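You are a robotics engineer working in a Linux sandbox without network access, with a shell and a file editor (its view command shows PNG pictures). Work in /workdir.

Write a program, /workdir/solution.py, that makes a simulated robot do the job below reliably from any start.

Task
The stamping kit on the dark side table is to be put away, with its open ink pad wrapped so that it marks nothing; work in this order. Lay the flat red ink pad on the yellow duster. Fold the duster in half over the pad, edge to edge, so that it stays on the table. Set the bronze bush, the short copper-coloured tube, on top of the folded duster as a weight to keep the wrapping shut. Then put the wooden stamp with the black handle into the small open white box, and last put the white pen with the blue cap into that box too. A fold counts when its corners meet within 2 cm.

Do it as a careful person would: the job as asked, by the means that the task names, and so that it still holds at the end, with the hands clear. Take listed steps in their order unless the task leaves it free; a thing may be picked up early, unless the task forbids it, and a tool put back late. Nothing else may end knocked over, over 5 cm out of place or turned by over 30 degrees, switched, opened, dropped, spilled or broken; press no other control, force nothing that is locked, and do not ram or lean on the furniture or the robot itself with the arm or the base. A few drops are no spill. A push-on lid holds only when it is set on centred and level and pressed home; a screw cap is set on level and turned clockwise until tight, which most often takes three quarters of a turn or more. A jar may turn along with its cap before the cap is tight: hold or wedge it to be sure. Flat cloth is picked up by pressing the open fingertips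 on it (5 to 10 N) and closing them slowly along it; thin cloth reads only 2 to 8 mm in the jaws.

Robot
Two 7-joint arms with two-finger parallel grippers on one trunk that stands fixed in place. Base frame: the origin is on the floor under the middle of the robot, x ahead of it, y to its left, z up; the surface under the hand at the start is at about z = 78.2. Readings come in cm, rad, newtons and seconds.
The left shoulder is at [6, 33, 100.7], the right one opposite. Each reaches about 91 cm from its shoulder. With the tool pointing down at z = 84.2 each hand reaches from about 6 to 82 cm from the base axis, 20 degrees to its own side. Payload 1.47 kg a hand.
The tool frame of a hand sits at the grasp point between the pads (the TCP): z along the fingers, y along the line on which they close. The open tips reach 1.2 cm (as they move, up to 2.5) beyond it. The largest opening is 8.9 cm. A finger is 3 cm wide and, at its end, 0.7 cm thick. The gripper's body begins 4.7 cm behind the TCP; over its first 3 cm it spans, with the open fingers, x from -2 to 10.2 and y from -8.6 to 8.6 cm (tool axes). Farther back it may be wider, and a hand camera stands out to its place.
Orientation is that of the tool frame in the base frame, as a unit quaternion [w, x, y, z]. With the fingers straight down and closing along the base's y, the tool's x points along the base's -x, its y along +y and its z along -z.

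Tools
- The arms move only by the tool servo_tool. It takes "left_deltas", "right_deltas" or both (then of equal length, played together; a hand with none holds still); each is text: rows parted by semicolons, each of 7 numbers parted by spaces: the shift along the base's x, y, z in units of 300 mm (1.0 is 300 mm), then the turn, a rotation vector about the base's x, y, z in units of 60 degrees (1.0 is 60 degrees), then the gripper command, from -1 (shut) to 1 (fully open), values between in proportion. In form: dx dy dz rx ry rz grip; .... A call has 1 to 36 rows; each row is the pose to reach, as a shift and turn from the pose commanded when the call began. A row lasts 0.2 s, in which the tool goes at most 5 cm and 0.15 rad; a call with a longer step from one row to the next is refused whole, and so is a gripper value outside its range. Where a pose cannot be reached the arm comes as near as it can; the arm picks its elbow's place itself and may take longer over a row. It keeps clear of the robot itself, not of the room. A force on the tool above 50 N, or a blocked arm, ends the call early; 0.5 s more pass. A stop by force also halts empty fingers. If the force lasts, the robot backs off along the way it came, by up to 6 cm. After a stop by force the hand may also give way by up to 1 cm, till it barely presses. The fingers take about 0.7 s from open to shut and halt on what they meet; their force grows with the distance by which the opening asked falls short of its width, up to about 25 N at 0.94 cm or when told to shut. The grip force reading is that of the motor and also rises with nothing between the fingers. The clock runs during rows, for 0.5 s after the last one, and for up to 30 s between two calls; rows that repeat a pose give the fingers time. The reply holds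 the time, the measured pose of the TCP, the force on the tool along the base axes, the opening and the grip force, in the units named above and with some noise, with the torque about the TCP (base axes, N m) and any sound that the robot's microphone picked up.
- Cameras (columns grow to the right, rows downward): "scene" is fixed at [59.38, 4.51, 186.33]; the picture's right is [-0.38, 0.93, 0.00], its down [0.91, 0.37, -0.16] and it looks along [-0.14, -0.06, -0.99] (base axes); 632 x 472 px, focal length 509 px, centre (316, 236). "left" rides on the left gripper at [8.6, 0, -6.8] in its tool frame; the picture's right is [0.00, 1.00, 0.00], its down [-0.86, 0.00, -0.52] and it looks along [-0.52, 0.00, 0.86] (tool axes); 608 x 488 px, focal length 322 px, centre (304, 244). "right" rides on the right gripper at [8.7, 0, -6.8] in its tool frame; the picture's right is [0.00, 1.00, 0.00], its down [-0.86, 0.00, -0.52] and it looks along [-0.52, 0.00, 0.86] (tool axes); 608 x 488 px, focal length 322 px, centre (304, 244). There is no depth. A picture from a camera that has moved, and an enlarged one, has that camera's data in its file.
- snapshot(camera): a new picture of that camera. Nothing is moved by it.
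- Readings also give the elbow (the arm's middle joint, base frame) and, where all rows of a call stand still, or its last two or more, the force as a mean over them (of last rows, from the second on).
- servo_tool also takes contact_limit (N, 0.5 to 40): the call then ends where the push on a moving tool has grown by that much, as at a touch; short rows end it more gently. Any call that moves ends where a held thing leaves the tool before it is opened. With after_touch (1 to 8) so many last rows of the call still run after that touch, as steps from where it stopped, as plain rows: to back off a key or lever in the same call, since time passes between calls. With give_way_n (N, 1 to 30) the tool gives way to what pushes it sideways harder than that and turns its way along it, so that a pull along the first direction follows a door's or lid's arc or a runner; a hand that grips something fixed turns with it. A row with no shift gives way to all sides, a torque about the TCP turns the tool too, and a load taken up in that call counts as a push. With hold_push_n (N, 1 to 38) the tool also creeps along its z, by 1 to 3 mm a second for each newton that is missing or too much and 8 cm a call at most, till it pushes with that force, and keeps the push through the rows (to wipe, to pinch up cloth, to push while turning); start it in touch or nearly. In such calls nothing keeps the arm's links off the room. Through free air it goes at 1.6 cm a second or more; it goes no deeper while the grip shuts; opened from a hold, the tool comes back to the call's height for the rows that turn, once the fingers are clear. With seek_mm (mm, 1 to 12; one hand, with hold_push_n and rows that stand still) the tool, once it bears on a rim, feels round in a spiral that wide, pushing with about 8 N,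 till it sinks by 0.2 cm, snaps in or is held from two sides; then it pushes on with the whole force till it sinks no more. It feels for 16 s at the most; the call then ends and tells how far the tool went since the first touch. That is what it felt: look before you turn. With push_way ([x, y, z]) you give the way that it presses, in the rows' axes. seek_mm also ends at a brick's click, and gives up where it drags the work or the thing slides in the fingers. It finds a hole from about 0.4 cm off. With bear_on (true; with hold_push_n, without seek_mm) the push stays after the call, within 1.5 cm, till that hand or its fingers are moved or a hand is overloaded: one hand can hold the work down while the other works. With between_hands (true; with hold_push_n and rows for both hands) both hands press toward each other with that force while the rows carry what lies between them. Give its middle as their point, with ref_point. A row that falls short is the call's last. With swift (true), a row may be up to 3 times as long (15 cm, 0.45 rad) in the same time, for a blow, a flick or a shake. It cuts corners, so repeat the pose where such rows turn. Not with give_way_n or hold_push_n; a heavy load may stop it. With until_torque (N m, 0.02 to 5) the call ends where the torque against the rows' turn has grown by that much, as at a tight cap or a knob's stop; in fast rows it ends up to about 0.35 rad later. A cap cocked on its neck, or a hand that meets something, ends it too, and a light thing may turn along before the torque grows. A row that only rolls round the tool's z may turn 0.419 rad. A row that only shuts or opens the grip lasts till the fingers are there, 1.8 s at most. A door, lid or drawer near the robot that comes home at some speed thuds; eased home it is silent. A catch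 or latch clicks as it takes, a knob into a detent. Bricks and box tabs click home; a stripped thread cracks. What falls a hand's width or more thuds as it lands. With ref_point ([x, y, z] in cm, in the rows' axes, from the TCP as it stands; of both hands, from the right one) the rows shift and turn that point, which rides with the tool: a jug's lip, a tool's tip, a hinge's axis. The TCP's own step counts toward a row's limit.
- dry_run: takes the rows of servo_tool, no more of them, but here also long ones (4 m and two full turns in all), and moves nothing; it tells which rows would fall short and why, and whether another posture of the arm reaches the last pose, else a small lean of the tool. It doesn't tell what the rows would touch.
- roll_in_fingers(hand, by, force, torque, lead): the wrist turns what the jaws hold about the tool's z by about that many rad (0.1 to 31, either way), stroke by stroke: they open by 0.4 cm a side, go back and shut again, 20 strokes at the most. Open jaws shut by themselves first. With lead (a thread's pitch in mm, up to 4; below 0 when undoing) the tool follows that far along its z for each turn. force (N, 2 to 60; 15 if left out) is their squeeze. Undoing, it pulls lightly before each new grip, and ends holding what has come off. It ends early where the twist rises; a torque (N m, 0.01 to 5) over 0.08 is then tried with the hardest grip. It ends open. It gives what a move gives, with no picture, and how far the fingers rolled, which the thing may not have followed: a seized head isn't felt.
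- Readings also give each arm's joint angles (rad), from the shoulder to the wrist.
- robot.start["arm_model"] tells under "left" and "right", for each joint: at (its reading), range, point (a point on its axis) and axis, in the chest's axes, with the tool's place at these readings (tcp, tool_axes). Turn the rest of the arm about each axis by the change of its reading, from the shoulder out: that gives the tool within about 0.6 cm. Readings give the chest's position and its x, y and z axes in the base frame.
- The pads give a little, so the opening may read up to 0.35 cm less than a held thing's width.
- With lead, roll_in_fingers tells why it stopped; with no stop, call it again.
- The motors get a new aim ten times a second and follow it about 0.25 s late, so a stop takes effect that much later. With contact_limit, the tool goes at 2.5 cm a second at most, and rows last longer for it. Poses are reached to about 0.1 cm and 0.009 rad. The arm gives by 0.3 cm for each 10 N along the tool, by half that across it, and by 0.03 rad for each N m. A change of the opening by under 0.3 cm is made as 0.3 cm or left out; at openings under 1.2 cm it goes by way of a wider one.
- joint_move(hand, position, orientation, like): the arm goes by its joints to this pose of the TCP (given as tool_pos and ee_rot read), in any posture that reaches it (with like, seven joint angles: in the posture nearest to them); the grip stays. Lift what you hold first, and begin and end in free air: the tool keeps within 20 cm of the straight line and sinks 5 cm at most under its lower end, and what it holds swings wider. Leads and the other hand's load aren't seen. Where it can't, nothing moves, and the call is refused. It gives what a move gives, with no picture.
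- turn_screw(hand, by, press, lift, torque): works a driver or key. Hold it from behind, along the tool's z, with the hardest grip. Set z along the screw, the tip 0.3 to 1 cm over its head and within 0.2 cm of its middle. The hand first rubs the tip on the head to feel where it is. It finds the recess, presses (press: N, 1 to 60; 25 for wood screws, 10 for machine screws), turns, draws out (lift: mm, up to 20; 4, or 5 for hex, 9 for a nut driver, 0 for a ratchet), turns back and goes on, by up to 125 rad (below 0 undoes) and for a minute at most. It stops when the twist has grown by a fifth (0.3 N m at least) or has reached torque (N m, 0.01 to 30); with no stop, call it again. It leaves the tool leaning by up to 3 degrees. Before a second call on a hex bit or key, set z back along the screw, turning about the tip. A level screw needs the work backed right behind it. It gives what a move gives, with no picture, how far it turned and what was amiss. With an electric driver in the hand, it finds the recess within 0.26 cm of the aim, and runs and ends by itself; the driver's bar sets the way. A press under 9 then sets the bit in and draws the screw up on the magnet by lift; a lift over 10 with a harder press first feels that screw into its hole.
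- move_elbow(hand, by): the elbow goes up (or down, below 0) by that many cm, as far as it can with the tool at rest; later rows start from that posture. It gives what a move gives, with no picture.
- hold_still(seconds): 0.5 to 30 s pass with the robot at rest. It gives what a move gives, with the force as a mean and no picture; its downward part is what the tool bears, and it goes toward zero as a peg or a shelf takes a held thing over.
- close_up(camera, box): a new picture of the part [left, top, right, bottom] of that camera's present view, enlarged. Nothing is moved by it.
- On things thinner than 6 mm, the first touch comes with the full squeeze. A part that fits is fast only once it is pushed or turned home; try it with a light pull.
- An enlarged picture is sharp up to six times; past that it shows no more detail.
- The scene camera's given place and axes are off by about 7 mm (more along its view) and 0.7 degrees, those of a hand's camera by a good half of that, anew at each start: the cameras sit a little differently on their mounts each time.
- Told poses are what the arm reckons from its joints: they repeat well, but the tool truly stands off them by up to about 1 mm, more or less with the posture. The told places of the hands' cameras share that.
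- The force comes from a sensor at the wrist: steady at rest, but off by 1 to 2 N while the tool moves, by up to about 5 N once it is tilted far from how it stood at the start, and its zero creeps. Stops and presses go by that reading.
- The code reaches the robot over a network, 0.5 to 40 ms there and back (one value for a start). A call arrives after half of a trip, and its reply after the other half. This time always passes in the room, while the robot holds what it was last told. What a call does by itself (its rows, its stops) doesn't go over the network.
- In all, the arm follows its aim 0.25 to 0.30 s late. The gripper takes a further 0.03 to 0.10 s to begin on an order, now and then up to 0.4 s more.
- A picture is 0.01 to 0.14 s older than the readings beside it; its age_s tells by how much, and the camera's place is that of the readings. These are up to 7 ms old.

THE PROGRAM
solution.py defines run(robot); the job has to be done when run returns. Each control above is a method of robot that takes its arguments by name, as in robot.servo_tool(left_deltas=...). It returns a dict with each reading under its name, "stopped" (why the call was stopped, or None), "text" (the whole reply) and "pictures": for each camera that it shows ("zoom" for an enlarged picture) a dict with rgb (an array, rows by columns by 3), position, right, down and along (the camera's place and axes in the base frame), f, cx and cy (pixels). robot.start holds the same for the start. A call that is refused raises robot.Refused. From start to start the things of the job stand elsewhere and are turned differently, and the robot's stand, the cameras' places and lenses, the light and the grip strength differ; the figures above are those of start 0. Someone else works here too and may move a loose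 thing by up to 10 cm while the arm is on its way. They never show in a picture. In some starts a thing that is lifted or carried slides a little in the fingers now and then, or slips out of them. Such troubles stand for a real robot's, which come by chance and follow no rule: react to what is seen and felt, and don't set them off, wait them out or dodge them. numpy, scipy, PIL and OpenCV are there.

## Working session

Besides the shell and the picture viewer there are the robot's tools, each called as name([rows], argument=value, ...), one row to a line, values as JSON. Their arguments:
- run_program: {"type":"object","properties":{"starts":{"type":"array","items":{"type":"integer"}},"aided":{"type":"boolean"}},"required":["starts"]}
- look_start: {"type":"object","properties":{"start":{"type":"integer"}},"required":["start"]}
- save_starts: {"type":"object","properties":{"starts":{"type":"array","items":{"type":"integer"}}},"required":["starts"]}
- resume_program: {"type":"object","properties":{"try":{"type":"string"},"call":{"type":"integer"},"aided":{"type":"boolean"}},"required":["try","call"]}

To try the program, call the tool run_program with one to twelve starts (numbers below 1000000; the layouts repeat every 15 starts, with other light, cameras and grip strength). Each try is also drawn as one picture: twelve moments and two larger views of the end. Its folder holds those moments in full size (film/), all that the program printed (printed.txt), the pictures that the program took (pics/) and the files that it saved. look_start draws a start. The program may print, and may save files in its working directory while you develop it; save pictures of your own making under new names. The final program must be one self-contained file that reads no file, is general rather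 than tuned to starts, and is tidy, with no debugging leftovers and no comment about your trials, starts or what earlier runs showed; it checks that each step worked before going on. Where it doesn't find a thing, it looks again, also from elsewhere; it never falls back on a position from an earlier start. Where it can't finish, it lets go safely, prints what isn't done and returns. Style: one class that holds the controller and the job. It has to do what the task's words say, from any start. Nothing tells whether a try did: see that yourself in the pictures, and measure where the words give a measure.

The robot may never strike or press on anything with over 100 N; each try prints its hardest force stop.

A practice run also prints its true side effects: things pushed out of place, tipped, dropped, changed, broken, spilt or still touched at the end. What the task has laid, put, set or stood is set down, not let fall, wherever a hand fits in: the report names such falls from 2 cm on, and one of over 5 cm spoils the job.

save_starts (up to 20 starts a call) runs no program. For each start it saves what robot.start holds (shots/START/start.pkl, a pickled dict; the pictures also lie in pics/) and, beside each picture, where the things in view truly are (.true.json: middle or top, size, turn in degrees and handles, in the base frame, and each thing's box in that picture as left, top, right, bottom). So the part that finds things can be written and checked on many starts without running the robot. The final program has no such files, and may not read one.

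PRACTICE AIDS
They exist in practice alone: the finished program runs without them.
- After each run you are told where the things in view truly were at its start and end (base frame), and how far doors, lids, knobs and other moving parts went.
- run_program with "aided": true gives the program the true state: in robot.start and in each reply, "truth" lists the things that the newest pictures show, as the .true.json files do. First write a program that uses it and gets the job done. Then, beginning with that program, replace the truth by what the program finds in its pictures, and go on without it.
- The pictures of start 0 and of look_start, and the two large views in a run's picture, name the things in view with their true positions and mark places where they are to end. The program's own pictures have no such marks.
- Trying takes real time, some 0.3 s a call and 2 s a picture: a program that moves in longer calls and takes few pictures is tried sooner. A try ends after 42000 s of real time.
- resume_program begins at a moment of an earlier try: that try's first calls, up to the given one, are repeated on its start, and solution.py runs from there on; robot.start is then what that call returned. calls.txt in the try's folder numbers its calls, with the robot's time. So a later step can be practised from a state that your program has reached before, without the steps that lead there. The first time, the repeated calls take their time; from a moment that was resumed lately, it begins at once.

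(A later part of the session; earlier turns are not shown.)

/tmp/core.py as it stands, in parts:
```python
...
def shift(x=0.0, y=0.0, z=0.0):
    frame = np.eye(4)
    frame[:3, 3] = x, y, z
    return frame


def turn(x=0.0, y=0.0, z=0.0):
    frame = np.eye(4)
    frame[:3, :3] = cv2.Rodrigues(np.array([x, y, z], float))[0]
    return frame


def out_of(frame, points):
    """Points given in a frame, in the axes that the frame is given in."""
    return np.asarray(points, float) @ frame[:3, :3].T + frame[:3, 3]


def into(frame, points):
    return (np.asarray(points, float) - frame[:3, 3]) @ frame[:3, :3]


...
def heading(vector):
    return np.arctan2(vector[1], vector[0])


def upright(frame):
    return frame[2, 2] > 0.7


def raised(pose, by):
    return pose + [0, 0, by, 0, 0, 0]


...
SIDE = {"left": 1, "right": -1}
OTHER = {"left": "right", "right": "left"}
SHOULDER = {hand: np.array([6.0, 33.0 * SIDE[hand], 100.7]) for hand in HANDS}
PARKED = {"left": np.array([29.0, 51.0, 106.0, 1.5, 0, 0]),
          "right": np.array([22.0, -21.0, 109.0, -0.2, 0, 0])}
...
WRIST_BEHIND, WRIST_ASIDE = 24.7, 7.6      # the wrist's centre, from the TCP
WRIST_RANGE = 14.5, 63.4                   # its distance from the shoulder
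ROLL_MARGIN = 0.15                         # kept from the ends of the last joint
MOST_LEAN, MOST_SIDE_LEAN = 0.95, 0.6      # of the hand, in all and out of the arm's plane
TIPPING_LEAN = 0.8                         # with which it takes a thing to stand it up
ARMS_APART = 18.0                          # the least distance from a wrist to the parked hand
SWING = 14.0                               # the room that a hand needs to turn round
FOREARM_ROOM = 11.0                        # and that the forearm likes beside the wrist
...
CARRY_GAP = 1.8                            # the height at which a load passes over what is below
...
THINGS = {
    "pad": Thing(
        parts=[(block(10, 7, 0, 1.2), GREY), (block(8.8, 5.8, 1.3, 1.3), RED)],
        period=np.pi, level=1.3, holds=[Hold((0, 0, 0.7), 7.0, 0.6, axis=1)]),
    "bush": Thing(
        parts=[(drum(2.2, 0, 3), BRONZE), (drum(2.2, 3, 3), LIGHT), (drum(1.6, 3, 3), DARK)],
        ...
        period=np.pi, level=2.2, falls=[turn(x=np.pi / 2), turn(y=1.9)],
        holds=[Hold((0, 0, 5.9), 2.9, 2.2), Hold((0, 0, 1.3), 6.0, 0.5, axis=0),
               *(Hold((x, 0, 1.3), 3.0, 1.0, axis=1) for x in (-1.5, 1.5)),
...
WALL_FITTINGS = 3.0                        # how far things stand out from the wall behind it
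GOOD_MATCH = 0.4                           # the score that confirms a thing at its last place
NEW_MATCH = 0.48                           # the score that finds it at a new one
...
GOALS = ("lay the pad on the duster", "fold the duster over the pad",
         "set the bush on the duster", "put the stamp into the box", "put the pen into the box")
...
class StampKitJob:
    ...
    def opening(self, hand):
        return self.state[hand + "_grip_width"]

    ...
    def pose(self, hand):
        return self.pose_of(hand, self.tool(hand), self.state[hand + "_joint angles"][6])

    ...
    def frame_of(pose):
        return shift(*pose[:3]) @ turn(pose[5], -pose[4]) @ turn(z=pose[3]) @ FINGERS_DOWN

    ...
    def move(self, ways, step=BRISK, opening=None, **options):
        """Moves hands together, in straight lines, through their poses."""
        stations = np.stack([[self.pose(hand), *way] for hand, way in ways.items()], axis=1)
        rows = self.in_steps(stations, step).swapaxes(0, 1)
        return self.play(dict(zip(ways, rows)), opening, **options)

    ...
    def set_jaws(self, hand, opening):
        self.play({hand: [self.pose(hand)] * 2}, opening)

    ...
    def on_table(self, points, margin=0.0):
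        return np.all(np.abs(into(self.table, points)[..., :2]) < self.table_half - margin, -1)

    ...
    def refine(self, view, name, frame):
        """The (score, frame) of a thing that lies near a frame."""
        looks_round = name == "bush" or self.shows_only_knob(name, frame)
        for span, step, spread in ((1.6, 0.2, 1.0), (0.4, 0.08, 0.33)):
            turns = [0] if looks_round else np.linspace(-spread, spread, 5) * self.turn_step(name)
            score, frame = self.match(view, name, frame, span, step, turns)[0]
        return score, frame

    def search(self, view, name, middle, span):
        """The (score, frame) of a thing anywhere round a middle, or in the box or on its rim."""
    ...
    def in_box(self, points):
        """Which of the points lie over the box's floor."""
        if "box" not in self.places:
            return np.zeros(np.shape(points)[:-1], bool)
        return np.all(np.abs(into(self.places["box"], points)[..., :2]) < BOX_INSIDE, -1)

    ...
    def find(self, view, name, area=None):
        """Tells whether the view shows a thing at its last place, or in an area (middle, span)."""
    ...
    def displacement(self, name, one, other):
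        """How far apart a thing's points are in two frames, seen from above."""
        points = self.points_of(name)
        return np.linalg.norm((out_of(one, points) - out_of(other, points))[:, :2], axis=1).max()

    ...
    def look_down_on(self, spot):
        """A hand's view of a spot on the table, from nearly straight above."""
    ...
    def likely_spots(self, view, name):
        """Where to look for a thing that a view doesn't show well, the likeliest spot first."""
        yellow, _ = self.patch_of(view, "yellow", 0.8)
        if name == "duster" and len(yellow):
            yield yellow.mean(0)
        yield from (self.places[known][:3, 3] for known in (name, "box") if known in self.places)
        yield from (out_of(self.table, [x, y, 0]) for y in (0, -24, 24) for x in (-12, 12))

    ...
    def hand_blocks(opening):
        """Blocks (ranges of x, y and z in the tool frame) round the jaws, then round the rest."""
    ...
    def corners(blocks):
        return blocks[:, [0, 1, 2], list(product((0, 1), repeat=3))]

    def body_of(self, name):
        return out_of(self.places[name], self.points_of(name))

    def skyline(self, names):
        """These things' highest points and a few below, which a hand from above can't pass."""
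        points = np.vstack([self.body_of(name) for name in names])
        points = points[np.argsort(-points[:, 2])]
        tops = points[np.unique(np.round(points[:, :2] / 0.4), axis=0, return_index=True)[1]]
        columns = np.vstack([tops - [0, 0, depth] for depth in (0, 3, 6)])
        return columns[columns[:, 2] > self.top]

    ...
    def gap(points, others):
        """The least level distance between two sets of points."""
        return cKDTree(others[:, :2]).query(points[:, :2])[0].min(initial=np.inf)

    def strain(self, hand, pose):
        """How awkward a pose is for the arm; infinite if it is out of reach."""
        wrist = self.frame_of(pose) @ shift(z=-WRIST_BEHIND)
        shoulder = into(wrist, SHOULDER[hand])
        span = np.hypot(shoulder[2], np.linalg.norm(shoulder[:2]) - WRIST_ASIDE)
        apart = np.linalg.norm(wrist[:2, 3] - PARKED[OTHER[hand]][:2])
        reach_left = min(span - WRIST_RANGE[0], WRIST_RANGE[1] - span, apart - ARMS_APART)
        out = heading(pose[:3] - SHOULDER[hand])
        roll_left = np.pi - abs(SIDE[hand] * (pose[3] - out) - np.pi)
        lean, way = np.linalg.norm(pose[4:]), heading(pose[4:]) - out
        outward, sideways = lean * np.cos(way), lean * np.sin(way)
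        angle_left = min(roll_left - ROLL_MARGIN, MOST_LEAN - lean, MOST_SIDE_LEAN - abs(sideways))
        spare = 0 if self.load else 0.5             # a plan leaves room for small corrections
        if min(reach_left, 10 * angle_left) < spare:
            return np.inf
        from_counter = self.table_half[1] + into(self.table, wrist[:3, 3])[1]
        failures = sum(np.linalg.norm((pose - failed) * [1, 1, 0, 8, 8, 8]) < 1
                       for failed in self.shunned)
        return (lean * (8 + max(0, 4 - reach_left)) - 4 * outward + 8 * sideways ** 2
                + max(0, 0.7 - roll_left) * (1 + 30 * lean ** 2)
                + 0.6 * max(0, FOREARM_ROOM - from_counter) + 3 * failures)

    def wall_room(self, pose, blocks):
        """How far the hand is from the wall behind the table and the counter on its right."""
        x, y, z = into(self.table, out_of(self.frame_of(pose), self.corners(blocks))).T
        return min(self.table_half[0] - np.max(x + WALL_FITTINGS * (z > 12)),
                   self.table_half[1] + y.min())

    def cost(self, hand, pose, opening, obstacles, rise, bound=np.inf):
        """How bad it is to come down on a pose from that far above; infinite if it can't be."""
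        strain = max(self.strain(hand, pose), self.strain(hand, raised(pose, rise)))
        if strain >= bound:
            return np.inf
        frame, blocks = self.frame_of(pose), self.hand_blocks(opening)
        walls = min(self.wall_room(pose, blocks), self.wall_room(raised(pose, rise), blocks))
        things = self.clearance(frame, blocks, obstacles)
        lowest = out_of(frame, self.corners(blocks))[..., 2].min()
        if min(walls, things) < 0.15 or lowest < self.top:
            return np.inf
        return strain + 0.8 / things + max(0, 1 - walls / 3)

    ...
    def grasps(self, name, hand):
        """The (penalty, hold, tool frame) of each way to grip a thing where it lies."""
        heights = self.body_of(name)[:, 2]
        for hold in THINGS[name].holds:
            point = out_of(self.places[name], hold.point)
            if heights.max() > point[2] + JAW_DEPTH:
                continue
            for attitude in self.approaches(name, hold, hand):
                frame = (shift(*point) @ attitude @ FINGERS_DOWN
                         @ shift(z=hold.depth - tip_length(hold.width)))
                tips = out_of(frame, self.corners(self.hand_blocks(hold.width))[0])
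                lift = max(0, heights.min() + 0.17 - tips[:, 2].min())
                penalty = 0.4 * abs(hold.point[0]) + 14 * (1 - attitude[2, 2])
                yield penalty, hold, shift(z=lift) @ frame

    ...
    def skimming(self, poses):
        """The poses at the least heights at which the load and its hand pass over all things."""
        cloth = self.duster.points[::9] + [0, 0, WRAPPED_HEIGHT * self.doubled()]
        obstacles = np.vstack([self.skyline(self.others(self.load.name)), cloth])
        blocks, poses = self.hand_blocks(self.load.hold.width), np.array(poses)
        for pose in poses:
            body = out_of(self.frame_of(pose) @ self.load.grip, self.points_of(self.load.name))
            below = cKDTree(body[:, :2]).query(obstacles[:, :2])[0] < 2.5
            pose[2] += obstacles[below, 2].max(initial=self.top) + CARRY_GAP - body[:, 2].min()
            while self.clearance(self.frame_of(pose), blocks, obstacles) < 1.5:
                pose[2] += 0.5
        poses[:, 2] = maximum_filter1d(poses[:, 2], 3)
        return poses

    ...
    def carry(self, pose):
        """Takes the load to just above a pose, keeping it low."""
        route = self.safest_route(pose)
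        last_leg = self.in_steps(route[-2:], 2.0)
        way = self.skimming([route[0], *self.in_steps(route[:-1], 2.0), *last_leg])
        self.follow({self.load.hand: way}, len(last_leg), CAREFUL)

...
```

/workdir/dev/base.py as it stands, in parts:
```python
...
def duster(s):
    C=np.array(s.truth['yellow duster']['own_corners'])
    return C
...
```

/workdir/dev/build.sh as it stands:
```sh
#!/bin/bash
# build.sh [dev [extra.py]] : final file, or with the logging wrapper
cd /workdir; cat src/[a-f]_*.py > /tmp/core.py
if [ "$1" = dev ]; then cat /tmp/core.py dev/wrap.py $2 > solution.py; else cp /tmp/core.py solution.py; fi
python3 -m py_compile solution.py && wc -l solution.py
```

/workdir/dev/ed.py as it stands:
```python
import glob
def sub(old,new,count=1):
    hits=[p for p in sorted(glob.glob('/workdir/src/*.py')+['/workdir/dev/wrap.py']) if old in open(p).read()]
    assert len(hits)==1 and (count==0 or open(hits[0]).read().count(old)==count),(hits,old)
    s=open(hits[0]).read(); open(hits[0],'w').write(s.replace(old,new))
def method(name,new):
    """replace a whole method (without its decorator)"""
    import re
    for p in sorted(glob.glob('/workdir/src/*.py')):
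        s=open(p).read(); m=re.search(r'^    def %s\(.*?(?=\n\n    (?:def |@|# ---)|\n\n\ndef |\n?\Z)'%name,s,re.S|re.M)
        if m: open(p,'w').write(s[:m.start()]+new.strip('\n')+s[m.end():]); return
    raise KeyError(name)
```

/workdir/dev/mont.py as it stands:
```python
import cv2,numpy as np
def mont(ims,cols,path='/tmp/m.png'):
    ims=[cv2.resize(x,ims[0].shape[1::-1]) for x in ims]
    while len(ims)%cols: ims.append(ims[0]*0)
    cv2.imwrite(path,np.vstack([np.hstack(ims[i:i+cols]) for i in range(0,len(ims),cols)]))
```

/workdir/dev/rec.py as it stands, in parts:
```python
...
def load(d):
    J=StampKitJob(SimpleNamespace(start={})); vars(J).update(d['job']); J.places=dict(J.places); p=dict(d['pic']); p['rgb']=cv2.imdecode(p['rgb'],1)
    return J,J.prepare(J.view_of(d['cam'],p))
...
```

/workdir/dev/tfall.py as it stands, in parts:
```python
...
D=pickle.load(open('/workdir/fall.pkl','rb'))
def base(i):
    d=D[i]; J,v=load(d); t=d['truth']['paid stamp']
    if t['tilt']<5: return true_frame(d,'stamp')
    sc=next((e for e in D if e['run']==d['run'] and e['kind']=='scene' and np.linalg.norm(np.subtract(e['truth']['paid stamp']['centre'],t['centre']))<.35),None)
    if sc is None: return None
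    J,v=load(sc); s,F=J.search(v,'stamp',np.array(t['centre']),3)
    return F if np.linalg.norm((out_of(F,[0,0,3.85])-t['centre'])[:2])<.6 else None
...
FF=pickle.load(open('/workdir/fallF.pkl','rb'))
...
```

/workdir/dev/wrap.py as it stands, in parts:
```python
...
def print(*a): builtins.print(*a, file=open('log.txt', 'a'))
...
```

```bash
cd /workdir && cat > dev/tlean.py <<'E'
import sys; sys.path.insert(0,'/workdir/dev')
from rec import *
rows=[]
for f in glob.glob('/workdir/runs/'+sys.argv[1]+'_*/lean.pkl'):
    for k,o in enumerate(pickle.load(open(f,'rb'))):
        h,p=o['h'],o['p']; out=heading(p[:3]-SHOULDER[h]); way=(np.degrees(heading(p[4:])-out)+180)%360-180; e=o['got']-p; q=np.array(o['q'])
        W=out_of(o['T'],[0,0,-24.7]); el=into(shift(*SHOULDER[h])@turn(z=heading(W-SHOULDER[h])),o['el'])
        rows.append((h,way,f"{h[0]} way{way:4.0f} {'U' if o['under'] else 'T'} r{np.linalg.norm((p[:3]-SHOULDER[h])[:2]):.0f} e{np.linalg.norm(e[:3]):.1f} {np.linalg.norm(e[3:]):.2f} q567 {q[4]:.1f} {q[5]:.1f} {q[6]:.1f}/{SIDE[h]*(p[3]-out)-np.pi:.1f} el {o['el'][1]:.0f} {o['el'][2]:.0f} s{el[1]:.0f} b{np.linalg.norm(o['back']-PARKED[h]):.0f} {o['msg'][-30:]}"))
for r in sorted(rows): print(r[2])
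E
python3 dev/tlean.py 037
```

```text
l way -88 U r62 e0.1 0.00 q567 0.5 1.3 1.2/1.6 el 20 120 s4 b0 
l way -85 T r56 e0.1 0.01 q567 0.9 1.3 -2.1/-1.5 el 20 125 s-2 b0 
l way -64 U r43 e0.1 0.00 q567 1.0 1.0 1.0/2.0 el 32 130 s-0 b0 
l way -62 U r64 e0.1 0.01 q567 0.8 0.8 1.4/2.1 el 24 124 s3 b0 
l way -57 T r59 e0.0 0.00 q567 1.0 0.9 -1.9/-1.0 el 23 127 s-0 b0 
l way -50 T r74 e0.1 0.01 q567 0.8 0.8 -1.5/-0.9 el 19 119 s-0 b0 
l way -48 T r42 e0.1 0.01 q567 1.1 0.7 -1.9/-0.8 el 37 130 s3 b0 
l way -31 U r66 e0.1 0.01 q567 0.7 0.2 1.9/2.6 el 25 125 s5 b0 
l way   9 T r75 e0.0 0.01 q567 -0.9 0.2 0.9/0.2 el 19 122 s4 b0 
l way  12 U r53 e0.1 0.01 q567 -1.8 0.1 -1.3/-2.9 el 31 130 s1 b0 
l way  27 U r52 e0.1 0.00 q567 -1.4 0.3 -1.4/-2.7 el 30 130 s-1 b0 
l way  49 U r68 e0.1 0.00 q567 -1.2 0.9 -1.4/-2.3 el 20 123 s4 b0 
l way  69 T r47 e0.1 0.00 q567 -0.1 0.7 1.5/1.2 el 15 122 s-18 b0 
l way  98 T r49 e0.1 0.00 q567 0.3 1.3 1.6/1.7 el 8 115 s-20 b0 
l way 118 U r52 e0.0 0.01 q567 -0.6 1.8 -0.7/-1.1 el 19 121 s1 b0 
l way 118 U r50 e0.1 0.00 q567 -0.7 1.8 -0.6/-1.1 el 21 122 s4 b0 
r way-163 T r41 e0.0 0.01 q567 -0.3 1.9 3.1/2.8 el -26 124 s-3 b0 
r way-157 U r38 e0.0 0.00 q567 -0.2 1.9 -0.2/-0.4 el -30 126 s-2 b0 
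r way-141 U r33 e0.0 0.00 q567 -0.3 1.7 -0.3/-0.7 el -30 129 s-1 b0 
r way-131 U r41 e0.1 0.00 q567 -0.6 1.8 -0.4/-0.9 el -24 126 s-5 b0 
r way-129 U r35 e0.0 0.00 q567 -0.4 1.7 -0.5/-0.9 el -27 129 s-1 b0 
r way-128 U r46 e0.1 0.00 q567 -0.4 1.7 -0.6/-0.9 el -25 124 s2 b0 
r way-124 U r54 e0.1 0.01 q567 -0.4 1.8 -0.8/-1.0 el -17 118 s2 b0 
r way-122 U r41 e0.1 0.01 q567 -0.5 1.6 -0.6/-1.0 el -25 127 s0 b0 
r way-117 U r38 e0.0 0.00 q567 -0.5 1.6 -0.6/-1.1 el -28 128 s-0 b0 
r way-117 U r36 e0.0 0.01 q567 -0.5 1.6 -0.6/-1.1 el -27 129 s-1 b0 
r way-115 U r48 e0.0 0.01 q567 -0.6 1.6 -0.7/-1.1 el -22 124 s0 b0 
r way-110 T r32 e0.1 0.00 q567 -0.0 1.3 2.0/1.9 el -17 124 s18 b0 
r way-108 T r49 e0.1 0.01 q567 -0.8 1.7 2.5/1.9 el -25 124 s-4 b0 
r way-107 T r41 e0.1 0.01 q567 -0.7 1.6 2.5/1.9 el -29 128 s-3 b0 
r way-101 U r33 e0.0 0.00 q567 -0.6 1.4 -0.7/-1.4 el -30 130 s1 b0 
r way -99 T r50 e0.1 0.00 q567 -0.9 1.6 2.4/1.7 el -28 125 s-4 b0 
r way -90 U r39 e0.1 0.01 q567 -0.7 1.3 -0.8/-1.6 el -29 130 s1 b0 
r way -62 T r55 e0.0 0.00 q567 -1.2 1.1 2.1/1.1 el -29 128 s-6 b0 
r way -52 T r44 e0.1 0.00 q567 0.5 0.5 0.8/0.9 el -17 117 s24 b0 
r way -48 U r28 e0.0 0.01 q567 -0.6 0.8 -1.5/-2.3 el -39 121 s13 b0 
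r way -46 U r32 e0.0 0.00 q567 -0.3 0.6 -1.8/-2.3 el -35 121 s19 b0 
r way -41 U r34 e0.1 0.01 q567 -0.9 0.6 -1.4/-2.4 el -38 126 s9 b0 
r way -34 U r55 e0.1 0.01 q567 -1.3 0.5 -1.3/-2.5 el -30 130 s-1 b0 
r way -28 T r42 e0.0 0.00 q567 -0.1 -0.0 0.8/0.5 el -19 126 s15 b0 
r way -21 U r46 e0.0 0.00 q567 -1.2 0.0 -1.6/-2.8 el -27 130 s7 b0 
r way -17 T r40 e0.1 0.00 q567 1.0 -0.0 -0.3/0.3 el -28 127 s13 b0 
r way  -6 T r43 e0.1 0.00 q567 0.3 -0.3 -0.0/0.1 el -31 130 s4 b0 
r way   5 T r42 e0.1 0.00 q567 -0.9 -0.3 0.6/-0.1 el -36 130 s-1 b0 
r way  10 T r52 e0.1 0.00 q567 1.8 0.0 -1.9/-0.2 el -31 130 s1 b0 
r way  10 T r37 e0.1 0.01 q567 1.4 0.0 -1.3/-0.2 el -40 128 s-3 b0 
r way  14 U r47 e0.0 0.00 q567 1.8 0.5 1.4/2.9 el -24 128 s11 b0 
r way  17 T r44 e0.0 0.00 q567 1.5 -0.0 -1.7/-0.3 el -40 130 s-7 b0 
r way  22 T r52 e0.1 0.01 q567 1.5 0.2 -1.7/-0.4 el -33 130 s-1 b0 
r way  26 U r42 e0.1 0.00 q567 1.5 0.5 1.3/2.7 el -30 130 s2 b0 
r way  31 U r46 e0.1 0.00 q567 1.5 0.5 1.3/2.6 el -31 130 s3 b0 
r way  33 T r35 e0.1 0.01 q567 0.8 0.4 -1.4/-0.6 el -40 125 s-11 b0 
r way  36 T r37 e0.0 0.01 q567 1.0 0.4 -1.7/-0.6 el -42 127 s-9 b0 
r way  57 U r32 e0.1 0.01 q567 1.1 1.2 1.0/2.2 el -26 127 s5 b0 
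r way  71 T r36 e0.0 0.00 q567 0.8 1.0 -2.1/-1.2 el -38 130 s-5 b0 
r way  82 U r37 e0.1 0.00 q567 0.8 1.3 0.8/1.7 el -32 130 s0 b0 
r way  95 T r44 e0.1 0.00 q567 0.8 1.4 -2.3/-1.7 el -29 129 s1 b0 
r way 112 U r30 e0.1 0.00 q567 0.5 1.5 0.6/1.2 el -33 130 s-0 b0 
r way 137 T r41 e0.1 0.00 q567 0.5 1.8 -2.9/-2.4 el -22 125 s5 b0 
r way 147 U r36 e0.1 0.00 q567 0.3 1.8 0.3/0.6 el -29 127 s1 b0 
r way 159 T r43 e0.0 0.01 q567 0.3 1.9 -3.0/-2.8 el -21 123 s3 b0 
r way 171 U r37 e0.1 0.01 q567 0.1 1.8 0.0/0.2 el -28 126 s1 b0 
r way 172 U r28 e0.1 0.00 q567 0.1 1.7 0.1/0.1 el -32 129 s0 b0 
r way 172 U r40 e0.1 0.00 q567 0.0 1.9 0.1/0.1 el -23 124 s-2 b0 
```

```bash
cd /workdir && python3 - <<'E'
import sys; sys.path.insert(0,'dev')
from ed import *
sub('''MOST_LEAN, MOST_SIDE_LEAN = 0.95, 0.6      # of the hand, in all and out of the arm's plane
TIPPING_LEAN = 0.8                         # with which it takes a thing to stand it up
''','''TIPPING_LEAN, MOST_LEAN = 0.8, 0.95        # of a hand that stands a fallen thing up
''')
method('strain','''
    def strain(self, hand, pose):
        """How awkward a pose is for the arm; infinite if it is out of reach."""
        wrist = self.frame_of(pose) @ shift(z=-WRIST_BEHIND)
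        shoulder = into(wrist, SHOULDER[hand])
        span = np.hypot(shoulder[2], np.linalg.norm(shoulder[:2]) - WRIST_ASIDE)
        apart = np.linalg.norm(wrist[:2, 3] - PARKED[OTHER[hand]][:2])
        reach_left = min(span - WRIST_RANGE[0], WRIST_RANGE[1] - span, apart - ARMS_APART)
        out = heading(pose[:3] - SHOULDER[hand])
        roll_left = np.pi - abs(SIDE[hand] * (pose[3] - out) - np.pi)
        lean = np.linalg.norm(pose[4:])
        spare = min(reach_left, 10 * (roll_left - ROLL_MARGIN), 10 * (MOST_LEAN - lean))
        if spare < (0 if self.load else 0.5):       # a plan leaves room for small corrections
            return np.inf
        leaning = lean * (8 - 4 * np.cos(heading(pose[4:]) - out) + max(0, 4 - spare))
        from_counter = self.table_half[1] + into(self.table, wrist[:3, 3])[1]
        failures = sum(np.linalg.norm((pose - failed) * [1, 1, 0, 8, 8, 8]) < 1
                       for failed in self.shunned)
        return (leaning + max(0, 0.7 - roll_left) + 0.6 * max(0, FOREARM_ROOM - from_counter)
                + 3 * failures)
''')
E
dev/build.sh
timeout 570 python3 dev/tfallplan.py 0:70 > /tmp/fp.txt; wc -l /tmp/fp.txt; grep -E 'FAIL|UP' /tmp/fp.txt | tr -s ' ' | sed 's/| stamp drop.* \([0-9]*s\)/\1/; s/stamp //g; s/(0, 0, 5.9) //; s/gap[^]]*\]//' | sed -E 's/([0-9]{2})\.[0-9]*/\1/g'; grep -o 'pen drop[0-9.]*' /tmp/fp.txt | sort | uniq -c
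```

```text
1385 solution.py
70 /tmp/fp.txt
0 0 side  via | UP l [ 30 -28 1.04 -0.41 -0.69] [ 31 -26 4.18 -0.39 -0.66] 8s
7 1 end  via | UP r [ 49 -22 -3.11 0.8 0.03] [ 56 -25 -0.75 0.56 -0.53] 12s
28 4 end  UP r [ 37 -18 -0.6 -0.66 0.45] [ 33 -16 -0.6 0.64 -0.43] 13s
52 5 side  UP r [ 41 -27 -3.74 0.66 -0.45] [ 43 -34 -0.6 0.64 -0.44] 9s
127 6 side  via | UP l [ 42 -29 1.29 -0.22 -0.77] [ 40 -33 4.43 -0.21 -0.74] 15s
142 7 end  via | UP l [ 38 -26 1.58 0. -0.8 ] [ 41 -32 4.72 0. -0.77] 11s
160 8 side  via | UP r [ 59 -27 -3.98 0.54 -0.59] [ 59 -30 -0.84 0.52 -0.57] 28s
10 10 side  via | UP r [ 48 -31 -3.54 0.74 -0.31] [ 52 -33 -0.4 0.71 -0.3 ] 25s
34 13 side  via | UP l [ 44 -21 1.8 0.18 -0.78] [ 45 -25 4.95 0.18 -0.75] 25s
70 14 side  UP r [ 38 -46 -4.4 0.25 -0.76] [ 40 -49 -1.26 0.24 -0.73] 9s
132 15 end  UP l [ 47 -26 0.92 -0.48 -0.64] [ 44 -30 4.85 0.1 -0.76] 13s
147 16 side  via | UP l [ 36 -27 1.49 -0.06 -0.8 ] [ 39 -31 4.63 -0.06 -0.77] 16s
175 17 side  via | UP l [ 51 -27 1.6 0.02 -0.8 ] [ 51 -32 4.74 0.02 -0.77] 25s
6 18 side  UP r [ 31 -19 -4.3 0.32 -0.73] [ 33 -27 -1.16 0.31 -0.71] 9s
13 19 end  UP r [ 42 -18 -1.76 0.15 0.79] [ 40 -18 -0.19 0.76 -0.14] 16s
27 21 side  UP r [ 44 -28 -0.33 -0.76 0.26] [ 43 -29 -0.33 0.73 -0.25] 16s
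124 23 side  via | UP r [ 42 -23 -3.26 0.79 -0.1 ] [ 47 -23 -0.12 0.77 -0.09] 30s
139 24 end  via | UP l [ 45 -18 2.13 0.42 -0.68] [ 48 -24 4.49 -0.17 -0.75] 27s
9 27 side  via | UP l [ 28 -18 1.83 0.21 -0.77] [ 31 -23 4.19 -0.38 -0.67] 12s
16 28 end  UP l [ 50 -17 2.17 0.45 -0.66] [ 45 -22 4.52 -0.15 -0.76] 8s
19 37 side  via | UP l [ 46 -21 2. 0.33 -0.73] [ 49 -25 4.36 -0.27 -0.72] 26s
26 38 end  UP r (-1.5, 0, 1.3) [ 46 -27 -2.29 -0.53 -0.6 ] [ 42 -27 -3.08 0.77 0.05] 13s
122 40 side  via | UP l [ 39 -33 1.49 -0.06 -0.8 ] [ 42 -38 4.63 -0.06 -0.77] 23s
137 41 side  via | UP l [ 39 -39 1.42 -0.12 -0.79] [ 39 -40 4.56 -0.12 -0.76] 20s
152 42 side  UP r [ 45 -42 -3.08 0.8 0.05] [ 41 -38 -0.72 0.58 -0.51] 18s
1 43 side  via | UP l [ 38 -25 1.31 -0.21 -0.77] [ 37 -29 4.45 -0.2 -0.74] 15s
15 45 end  NONE(578) | FAIL 1s
29 47 side  via | UP l [ 41 -32 1.24 -0.26 -0.76] [ 40 -37 4.38 -0.25 -0.73] 15s
55 48 side  via | UP l [ 39 -38 1.45 -0.1 -0.79] [ 38 -43 4.59 -0.09 -0.76] 15s
130 49 side  via | UP l [ 30 -39 0.87 -0.52 -0.61] [ 30 -36 4.01 -0.5 -0.59] 15s
145 50 end  via | UP r [ 49 -29 -2.99 0.79 0.12] [ 55 -28 -0.64 0.62 -0.46] 25s
167 51 side  via | UP l [ 39 -36 1.48 -0.07 -0.8 ] [ 42 -38 4.63 -0.07 -0.77] 21s
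4 52 side  via | UP r [ 45 -24 -2.99 0.79 0.12] [ 50 -22 -0.64 0.62 -0.46] 27s
25 55 side  via | UP r [ 41 -28 -4.09 0.47 -0.65] [ 44 -32 -0.95 0.45 -0.63] 28s
37 56 side  via | UP l [ 33 -20 1.76 0.15 -0.79] [ 35 -25 4.12 -0.43 -0.64] 13s
133 58 end  UP l (-1.5, 0, 1.3) [ 38 -22 4.03 -0.51 -0.62] [ 37 -22 1.67 0.08 -0.77] 15s
148 59 end  UP l [ 42 -19 1.01 -0.43 -0.68] [ 40 -24 4.94 0.17 -0.75] 15s
0 60 side  via | UP l [ 32 -27 1.21 -0.28 -0.75] [ 30 -22 4.35 -0.27 -0.72] 9s
7 61 side  via | UP r [ 52 -23 -3.35 0.78 -0.17] [ 58 -32 -1. 0.42 -0.65] 14s
21 63 end  UP l [ 37 -22 1.09 -0.37 -0.71] [ 33 -29 4.23 -0.36 -0.68] 10s
28 64 side  UP r [ 44 -12 -1.04 -0.41 0.69] [ 34 -12 -0.25 0.75 -0.19] 16s
127 66 side  via | UP l [ 45 -28 1.77 0.16 -0.78] [ 46 -33 4.91 0.15 -0.76] 12s
160 68 end  via | UP l [ 58 -23 2.01 0.34 -0.72] [ 61 -29 5.15 0.33 -0.7 ] 25s
3 69 side  UP r [ 56 -34 -2.71 0.73 0.34] [ 45 -31 -0.35 0.72 -0.27] 9s
     34 pen drop1.2
     30 pen drop1.7
      1 pen drop3.3
      4 pen drop4.1
```

```bash
cd /workdir && python3 - <<'E'
import sys; sys.path.insert(0,'dev')
from ed import *
sub('''        apart = np.linalg.norm(wrist[:2, 3] - PARKED[OTHER[hand]][:2])
''','''        apart = np.linalg.norm([pose[:2], wrist[:2, 3]] - PARKED[OTHER[hand]][:2], axis=1).min()
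''')
sub('''# the least distance from a wrist to the parked hand''','''# the least distance from a hand to the parked one''')
method('locate','''
    def second_opinion(self, view, name, area):
        """Tells whether a hand's camera bears out the best match in a view, poor though it is."""
        poor_score, hunch = self.search(view, name, *area)
        score, frame = self.refine(self.look_down_on(hunch[:3, 3]), name, hunch)
        agreed = min(poor_score, score) > POOR_MATCH and self.displacement(name, hunch, frame) < 1
        if agreed:
            self.places[name] = frame
        return agreed

    def locate(self, view, name):
        """Finds a thing in a view of the whole table, or else with the hands' cameras."""
        everywhere = self.table[:3, 3], self.table_half + 8
        if not (self.find(view, name, everywhere)
                or name in THINGS and self.second_opinion(view, name, everywhere)
                or any(self.find(self.look_down_on(spot), name, (spot, 18))
                       for spot in self.likely_spots(view, name))):
            raise RuntimeError(f"the {name} is nowhere to be seen")
''')
sub('''GOOD_MATCH = 0.4 ''','''POOR_MATCH = 0.33                          # the score that counts only where two cameras agree
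GOOD_MATCH = 0.4 ''')
sub('''            pose[2] += obstacles[below, 2].max(initial=self.top) + CARRY_GAP - body[:, 2].min()
''','''            lowest = min(body[:, 2].min(), self.lowest(self.frame_of(pose), blocks))
            pose[2] += obstacles[below, 2].max(initial=self.top) + CARRY_GAP - lowest
''')
sub('''        lowest = out_of(frame, self.corners(blocks))[..., 2].min()
        if min(walls, things) < 0.15 or lowest < self.top:''','''        if min(walls, things, self.lowest(frame, blocks) - self.top) < 0.15 - 0.15 * :''')
sub('''        if min(walls, things, self.lowest(frame, blocks) - self.top) < 0.15 - 0.15 * :''','''        if min(walls, things) < 0.15 or self.lowest(frame, blocks) < self.top:''')
sub('''                tips = out_of(frame, self.corners(self.hand_blocks(hold.width))[0])
                lift = max(0, heights.min() + 0.17 - tips[:, 2].min())
''','''                tips = self.lowest(frame, self.hand_blocks(hold.width)[:1])
                lift = max(0, heights.min() + 0.17 - tips)
''')
sub('''    def body_of(self, name):''','''    def lowest(self, frame, blocks):
        return out_of(frame, self.corners(blocks))[..., 2].min()

    def body_of(self, name):''')
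E
dev/build.sh; cat > /tmp/t.py <<'E'
import sys; sys.path.insert(0,'/workdir/dev')
from tfall import *
Ng=pickle.load(open('/workdir/fall_neg0.pkl','rb')); T=[];Fa=[]
def mates(d,kinds): return [e for e in D if e['run']==d['run'] and e['kind'] in kinds and np.linalg.norm(np.subtract(e['truth']['paid stamp']['centre'],d['truth']['paid stamp']['centre']))<.35]
for i,d in enumerate(D):
    if d['kind']=='scene' and FF[i] is not None and FF[i][2,2]<.7:
        for e in mates(d,['high']):
            J,v=load(e); s,F=J.refine(v,'stamp',FF[i]); T.append((d['run'][-3:],round(float(s),2),round(J.displacement('stamp',F,FF[i]),1),round(np.linalg.norm((v.eye-F[:3,3])[:2]))))
for i,k,_,H in Ng:
    if k[0]!='scene': continue
    J,v=load(D[i]); s0=J.refine(v,'stamp',H)[0]-.03*(H[2,2]<.7)
    if s0>.33:
        for e in mates(D[i],['high','hover']):
            J,v=load(e); s,F=J.refine(v,'stamp',H)
            if s>.25: Fa.append((k[2],round(float(s0),2),round(float(s),2),round(J.displacement('stamp',F,H),1)))
print(*[' '.join(map(str,t)) for t in T],sep=' | '); print(*[' '.join(map(str,t)) for t in Fa],sep=' | ')
E
python3 /tmp/t.py
```

```text
1400 solution.py
176 0.5 0.2 25 | 176 0.56 0.1 16 | 177 0.54 0.2 13 | 178 0.19 1.1 24 | 178 0.52 0.4 15 | 184 0.45 0.1 5 | 186 0.5 1.2 6 | 186 0.45 1.8 22 | 188 0.51 0.2 4 | 188 0.53 1.1 22
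near 0.34 0.42 1.9 | near 0.36 0.31 1.2 | far 0.35 0.37 0.7 | far 0.35 0.37 0.7 | far 0.36 0.28 2.5 | far 0.34 0.29 2.5 | far 0.34 0.29 2.5 | near 0.36 0.32 1.0
```

```bash
cd /workdir && python3 - <<'E'
import sys; sys.path.insert(0,'dev')
from ed import *
sub('''POOR_MATCH = 0.33                          # the score that counts only where two cameras agree
''','')
sub('''        poor_score, hunch = self''','''        _, hunch = self''')
sub('''min(poor_score, score) > POOR_MATCH and self.displacement(name, hunch, frame) < 1''','''score > GOOD_MATCH and self.displacement(name, hunch, frame) < 1.5''')
E
cat > dev/x_drop.py <<'E'

_Dev = Dev
class Dev(_Dev):
    """practises the recovery: lets the stamp go at random places and leans"""
    drops = 0
    def get_bearings(s):
        super().get_bearings(); s.__class__.rng = np.random.default_rng(int(s.top * 1000))
    def likely_spots(s, v, n): return list(super().likely_spots(v, n))[:2]
    def put_down(s, targets):
        if s.load.name != 'stamp' or s.undone[0] != GOALS[3] or not upright(s.places['stamp']) or s.drops >= 2: return super().put_down(targets)
        s.__class__.drops += 1; r = s.rng; h = s.load.hand; end = r.random() < .5
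        for _ in range(5000):
            kind = r.choice(['duster', 'any'])
            c = {'duster': s.duster.frame[:3, 3] - 10 * s.duster.frame[:3, 1], 'any': out_of(s.table, [-3, -20, 0])}[kind] + [*r.uniform(-1, 1, 2) * {'duster': 4, 'any': 12}[kind], 0]
            p = s.pose(h); p[:2] = c[:2]; p[3] += r.uniform(-1.5, 1.5); a = heading((s.frame_of(p) @ s.load.grip)[:3, 0 if end else 1]) + np.pi * r.integers(2); p[4:] = (.85 if end else .55) * np.array([np.cos(a), np.sin(a)])
            p = raised(s.skimming([p])[0], 1)
            if s.strain(h, p) < 12 and s.wall_room(p, s.hand_blocks(6)) > 4 and s.on_table(c, 10) and np.linalg.norm((c - s.places['bush'][:3, 3])[:2]) > 8 and s.gap(c[None], s.skyline(['box'])) > 6 and not s.in_box(c): break
        else: return super().put_down(targets)
        s.carry(p); s.move({h: [raised(s.pose(h), 1.5 * end)]}); s.set_jaws(h, min(8.9, s.opening(h) + 3.5)); s.load = None
        raise RuntimeError('DROP ' + kind + ' end' * end)
E
dev/build.sh dev dev/x_drop.py
```

```text
1486 solution.py
```

run_program(starts=[190,191,193,195,196,197,199,202], aided=true)

```text
start 190: the program ran to its end; ended at 667 s after 263 calls; force stops 0; side effects: none; picture: runs/038_start190/film.png
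truly, at the start (base frame, cm): red ink pad middle [51.7, 25.5, 79.1], turned -101.0 degrees; yellow duster middle [71.7, -4.8, 78.5], its own corners [[84.1, 5.3, 78.5], [62.4, 7.7, 78.6], [59.8, -14.2, 78.5], [81.5, -16.6, 78.6]], 100% lying open; side table top top [68.9, -4.3, 78.4], turned 175.0 degrees; bronze bush middle [58.0, -23.7, 79.9], turned -162.0 degrees; paid stamp middle [48.1, -35.4, 82.3], turned 169.0 degrees; small white box middle [79.8, -34.2, 81.9], turned -2.0 degrees; ballpoint pen middle [52.4, -5.1, 78.9], turned -117.0 degrees
truly, at the end (base frame, cm): red ink pad middle [53.6, 0.6, 79.2], turned -97.0 degrees; yellow duster middle [52.8, 0.3, 79.0], its own corners [[49.3, 11.7, 79.4], [49.7, 12.0, 78.5], [47.1, -9.7, 78.5], [47.4, -9.6, 79.4]], 49% lying open; side table top top [68.9, -4.3, 78.4], turned 175.0 degrees; bronze bush middle [53.5, 0.1, 81.4], turned 160.0 degrees; paid stamp middle [76.7, -30.5, 82.7], turned -91.0 degrees; small white box middle [79.8, -34.2, 81.9], turned -2.0 degrees; ballpoint pen middle [80.9, -34.3, 79.3], turned 70.0 degrees
truly, parts that move: microwave door turns from 0 (shut) to 100 (open) degrees: 0 at the start, 0 to 0 on the way, 0 at the end

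start 191: the program ran to its end; ended at 889 s after 334 calls; force stops 0; side effects: none; picture: runs/038_start191/film.png
truly, at the start (base frame, cm): red ink pad middle [35.4, 23.6, 78.4], turned 27.0 degrees; yellow duster middle [56.7, -6.0, 77.8], its own corners [[68.1, 5.2, 77.9], [46.3, 5.5, 77.9], [45.8, -16.5, 77.9], [67.6, -16.9, 77.9]], 100% lying open; side table top top [53.9, -5.8, 77.8], turned -180.0 degrees; bronze bush middle [42.1, -15.1, 79.3], turned 171.0 degrees; paid stamp middle [38.4, -31.8, 81.7], turned -92.0 degrees; small white box middle [66.1, -32.0, 81.3], turned 82.0 degrees; ballpoint pen middle [36.7, 1.7, 78.2], turned -22.0 degrees; picking list middle [64.7, 19.3, 77.8], its own corners [[53.5, 25.4, 77.8], [55.1, 10.7, 77.8], [76.0, 13.1, 77.8], [74.3, 27.8, 77.8]], 100% lying open
truly, at the end (base frame, cm): red ink pad middle [50.3, -5.6, 78.5], turned 89.0 degrees; yellow duster middle [49.5, -6.0, 78.3], its own corners [[44.8, 4.9, 78.7], [45.3, 5.5, 77.9], [44.7, -16.4, 77.9], [45.2, -16.4, 78.7]], 49% lying open; side table top top [53.9, -5.8, 77.8], turned -180.0 degrees; bronze bush middle [50.1, -5.9, 80.7], turned -101.0 degrees; paid stamp middle [61.8, -29.8, 82.1], turned 80.0 degrees; small white box middle [65.9, -32.0, 81.3], turned 82.0 degrees; ballpoint pen middle [66.1, -33.3, 78.6], turned 14.0 degrees
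truly, parts that move: microwave door turns from 0 (shut) to 100 (open) degrees: 0 at the start, 0 to 0 on the way, 0 at the end

start 193: the program ran to its end; ended at 406 s after 165 calls; force stops 0; side effects: none; picture: runs/038_start193/film.png
truly, at the start (base frame, cm): red ink pad middle [36.0, 23.8, 79.0], turned -164.0 degrees; yellow duster middle [56.0, -3.6, 78.4], its own corners [[66.3, 8.6, 78.4], [44.5, 6.9, 78.4], [46.2, -15.1, 78.4], [67.9, -13.4, 78.4]], 100% lying open; side table top top [53.2, -3.7, 78.3], turned -174.0 degrees; bronze bush middle [54.8, -32.8, 79.8], turned 44.0 degrees; paid stamp middle [37.4, -15.8, 82.2], turned -81.0 degrees; small white box middle [69.5, -28.1, 81.8], turned 131.0 degrees; ballpoint pen middle [32.5, -0.2, 78.8], turned -91.0 degrees
truly, at the end (base frame, cm): red ink pad middle [51.1, -3.6, 79.1], turned 93.0 degrees; yellow duster middle [50.3, -4.1, 78.9], its own corners [[44.9, 6.5, 79.3], [45.1, 6.9, 78.4], [46.6, -15.0, 78.4], [46.9, -14.8, 79.3]], 50% lying open; side table top top [53.2, -3.7, 78.3], turned -174.0 degrees; bronze bush middle [51.0, -4.1, 81.3], turned -161.0 degrees; paid stamp middle [64.5, -30.0, 82.6], turned -48.0 degrees; small white box middle [69.5, -28.0, 81.8], turned 131.0 degrees; ballpoint pen middle [70.1, -28.9, 79.2], turned 59.0 degrees
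truly, parts that move: microwave door turns from 0 (shut) to 100 (open) degrees: 0 at the start, 0 to 0 on the way, 0 at the end

start 195: the program ran to its end; ended at 444 s after 193 calls; force stops 0; side effects: none; picture: runs/038_start195/film.png
truly, at the start (base frame, cm): red ink pad middle [41.1, 20.6, 78.7], turned -96.0 degrees; yellow duster middle [50.9, -5.2, 78.1], its own corners [[62.2, 6.0, 78.1], [40.4, 6.3, 78.1], [40.1, -15.7, 78.1], [61.9, -16.0, 78.1]], 100% lying open; side table top top [48.1, -5.0, 78.0], turned -179.0 degrees; bronze bush middle [29.1, -38.4, 79.5], turned -84.0 degrees; paid stamp middle [38.9, -37.4, 81.9], turned 82.0 degrees; small white box middle [53.4, -29.1, 81.5], turned 66.0 degrees; ballpoint pen middle [36.9, -8.8, 78.5], turned -99.0 degrees; picking list middle [58.8, 20.1, 78.1], its own corners [[47.5, 26.3, 78.1], [49.3, 11.6, 78.0], [70.1, 14.0, 78.0], [68.4, 28.7, 78.1]], 100% lying open
truly, at the end (base frame, cm): red ink pad middle [44.6, -4.7, 78.8], turned -91.0 degrees; yellow duster middle [43.8, -5.1, 78.5], its own corners [[39.4, 6.0, 79.0], [39.6, 6.3, 78.1], [38.9, -15.6, 78.1], [39.3, -15.4, 79.1]], 50% lying open; side table top top [48.1, -5.0, 78.0], turned -179.0 degrees; bronze bush middle [44.5, -5.1, 81.0], turned -144.0 degrees; paid stamp middle [48.0, -28.9, 82.3], turned 69.0 degrees; small white box middle [53.4, -29.1, 81.5], turned 66.0 degrees; ballpoint pen middle [54.1, -28.4, 78.9], turned -52.0 degrees
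truly, parts that move: microwave door turns from 0 (shut) to 100 (open) degrees: 0 at the start, 0 to 0 on the way, 0 at the end

start 196: the program ran to its end; ended at 520 s after 231 calls; force stops 0; side effects: none; picture: runs/038_start196/film.png
truly, at the start (base frame, cm): red ink pad middle [37.6, 21.0, 78.8], turned 6.0 degrees; yellow duster middle [59.8, -2.7, 78.3], its own corners [[70.7, 8.8, 78.3], [48.9, 8.4, 78.3], [49.3, -13.6, 78.3], [71.0, -13.2, 78.3]], 100% lying open; side table top top [57.0, -2.6, 78.2], turned -178.0 degrees; bronze bush middle [41.9, -29.4, 79.7], turned -113.0 degrees; paid stamp middle [37.6, -36.2, 82.1], turned -16.0 degrees; small white box middle [62.4, -26.8, 81.7], turned -29.0 degrees; ballpoint pen middle [36.7, -7.2, 78.6], turned 56.0 degrees
truly, at the end (base frame, cm): red ink pad middle [54.9, -2.4, 78.9], turned -90.0 degrees; yellow duster middle [54.0, -2.9, 78.7], its own corners [[49.3, 8.1, 79.2], [49.4, 8.3, 78.3], [49.7, -13.6, 78.3], [50.0, -13.4, 79.2]], 50% lying open; side table top top [57.0, -2.6, 78.2], turned -178.0 degrees; bronze bush middle [54.7, -3.0, 81.2], turned -168.0 degrees; paid stamp middle [61.3, -32.2, 82.5], turned 151.0 degrees; small white box middle [62.5, -26.8, 81.7], turned -29.0 degrees; ballpoint pen middle [61.8, -26.5, 79.0], turned 33.0 degrees
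truly, parts that move: microwave door turns from 0 (shut) to 100 (open) degrees: 0 at the start, 0 to 0 on the way, 0 at the end

start 197: the program ran to its end; ended at 435 s after 166 calls; force stops 0; side effects: none; picture: runs/038_start197/film.png
truly, at the start (base frame, cm): red ink pad middle [39.0, 12.7, 79.6], turned -99.0 degrees; yellow duster middle [54.1, -12.8, 79.0], its own corners [[66.6, -2.9, 79.0], [44.9, -0.2, 79.1], [42.1, -22.0, 79.0], [63.8, -24.7, 79.1]], 100% lying open; side table top top [51.3, -12.3, 79.0], turned 174.0 degrees; bronze bush middle [31.7, -28.4, 80.5], turned 166.0 degrees; paid stamp middle [43.3, -41.9, 82.9], turned -74.0 degrees; small white box middle [63.0, -39.7, 82.5], turned 100.0 degrees; ballpoint pen middle [31.3, -2.9, 79.4], turned 72.0 degrees; picking list middle [64.7, 11.5, 79.0], its own corners [[54.2, 18.8, 79.0], [54.3, 4.0, 79.0], [75.3, 4.2, 79.0], [75.2, 19.0, 79.0]], 100% lying open
truly, at the end (base frame, cm): red ink pad middle [48.1, -10.3, 79.7], turned -98.0 degrees; yellow duster middle [47.1, -10.4, 79.5], its own corners [[44.1, 1.1, 80.0], [44.1, 1.4, 79.1], [41.2, -20.4, 79.0], [42.0, -20.2, 79.9]], 50% lying open; side table top top [51.3, -12.3, 79.0], turned 174.0 degrees; bronze bush middle [47.8, -10.4, 81.9], turned 128.0 degrees; paid stamp middle [58.3, -37.0, 83.3], turned -162.0 degrees; small white box middle [63.1, -39.7, 82.5], turned 100.0 degrees; ballpoint pen middle [62.9, -38.6, 79.8], turned -150.0 degrees
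truly, parts that move: microwave door turns from 0 (shut) to 100 (open) degrees: 0 at the start, 0 to 0 on the way, 0 at the end

start 199: the program ran to its end; ended at 424 s after 165 calls; force stops 0; side effects: none; picture: runs/038_start199/film.png
truly, at the start (base frame, cm): red ink pad middle [36.2, 31.9, 78.4], turned 24.0 degrees; yellow duster middle [60.3, 5.3, 77.8], its own corners [[70.5, 17.6, 77.8], [48.8, 15.7, 77.9], [50.6, -6.2, 77.8], [72.3, -4.3, 77.9]], 100% lying open; side table top top [57.5, 5.3, 77.8], turned -174.0 degrees; bronze bush middle [54.0, -28.6, 79.2], turned 27.0 degrees; paid stamp middle [61.7, -24.0, 81.6], turned 63.0 degrees; small white box middle [73.7, -11.9, 81.2], turned 88.0 degrees; ballpoint pen middle [44.8, 24.4, 78.2], turned 11.0 degrees
truly, at the end (base frame, cm): red ink pad middle [49.2, 7.8, 78.5], turned -85.0 degrees; yellow duster middle [48.5, 7.4, 78.3], its own corners [[43.3, 18.0, 78.8], [43.1, 18.3, 77.9], [44.8, -3.5, 77.8], [45.0, -2.5, 78.5]], 49% lying open; side table top top [57.5, 5.3, 77.8], turned -174.0 degrees; bronze bush middle [49.3, 7.7, 80.7], turned -59.0 degrees; paid stamp middle [69.8, -15.1, 82.0], turned 177.0 degrees; small white box middle [73.7, -11.9, 81.2], turned 88.0 degrees; ballpoint pen middle [74.0, -11.6, 78.6], turned 149.0 degrees
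truly, parts that move: microwave door turns from 0 (shut) to 100 (open) degrees: 0 at the start, 0 to 0 on the way, 0 at the end

start 202: the program ran to its end; ended at 356 s after 207 calls; force stops 0; side effects: none; picture: runs/038_start202/film.png
truly, at the start (base frame, cm): red ink pad middle [28.6, 13.2, 78.9], turned -34.0 degrees; yellow duster middle [51.2, -3.7, 78.3], its own corners [[61.8, 8.1, 78.3], [40.0, 7.2, 78.3], [40.9, -14.8, 78.3], [62.7, -13.9, 78.4]], 100% lying open; side table top top [48.4, -3.7, 78.2], turned -176.0 degrees; bronze bush middle [32.6, -23.3, 79.7], turned 47.0 degrees; paid stamp middle [39.7, -37.8, 82.1], turned -170.0 degrees; small white box middle [62.4, -28.5, 81.7], turned 35.0 degrees; ballpoint pen middle [29.0, -13.9, 78.7], turned 27.0 degrees; picking list middle [57.6, 22.0, 78.3], its own corners [[46.0, 27.5, 78.3], [48.5, 12.9, 78.3], [69.2, 16.5, 78.3], [66.7, 31.1, 78.3]], 100% lying open
truly, at the end (base frame, cm): red ink pad middle [28.6, 13.2, 78.9], turned -34.0 degrees; yellow duster middle [51.2, -3.7, 78.3], its own corners [[61.8, 8.1, 78.3], [40.0, 7.2, 78.3], [40.9, -14.8, 78.3], [62.7, -13.9, 78.4]], 100% lying open; side table top top [48.4, -3.7, 78.2], turned -176.0 degrees; bronze bush middle [32.6, -23.3, 79.7], turned 47.0 degrees; paid stamp middle [39.7, -37.8, 82.1], turned -170.0 degrees; small white box middle [62.4, -28.5, 81.7], turned 35.0 degrees; ballpoint pen middle [29.0, -13.9, 78.7], turned 27.0 degrees
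truly, parts that move: microwave door turns from 0 (shut) to 100 (open) degrees: 0 at the start, 0 to 0 on the way, 0 at the end
```

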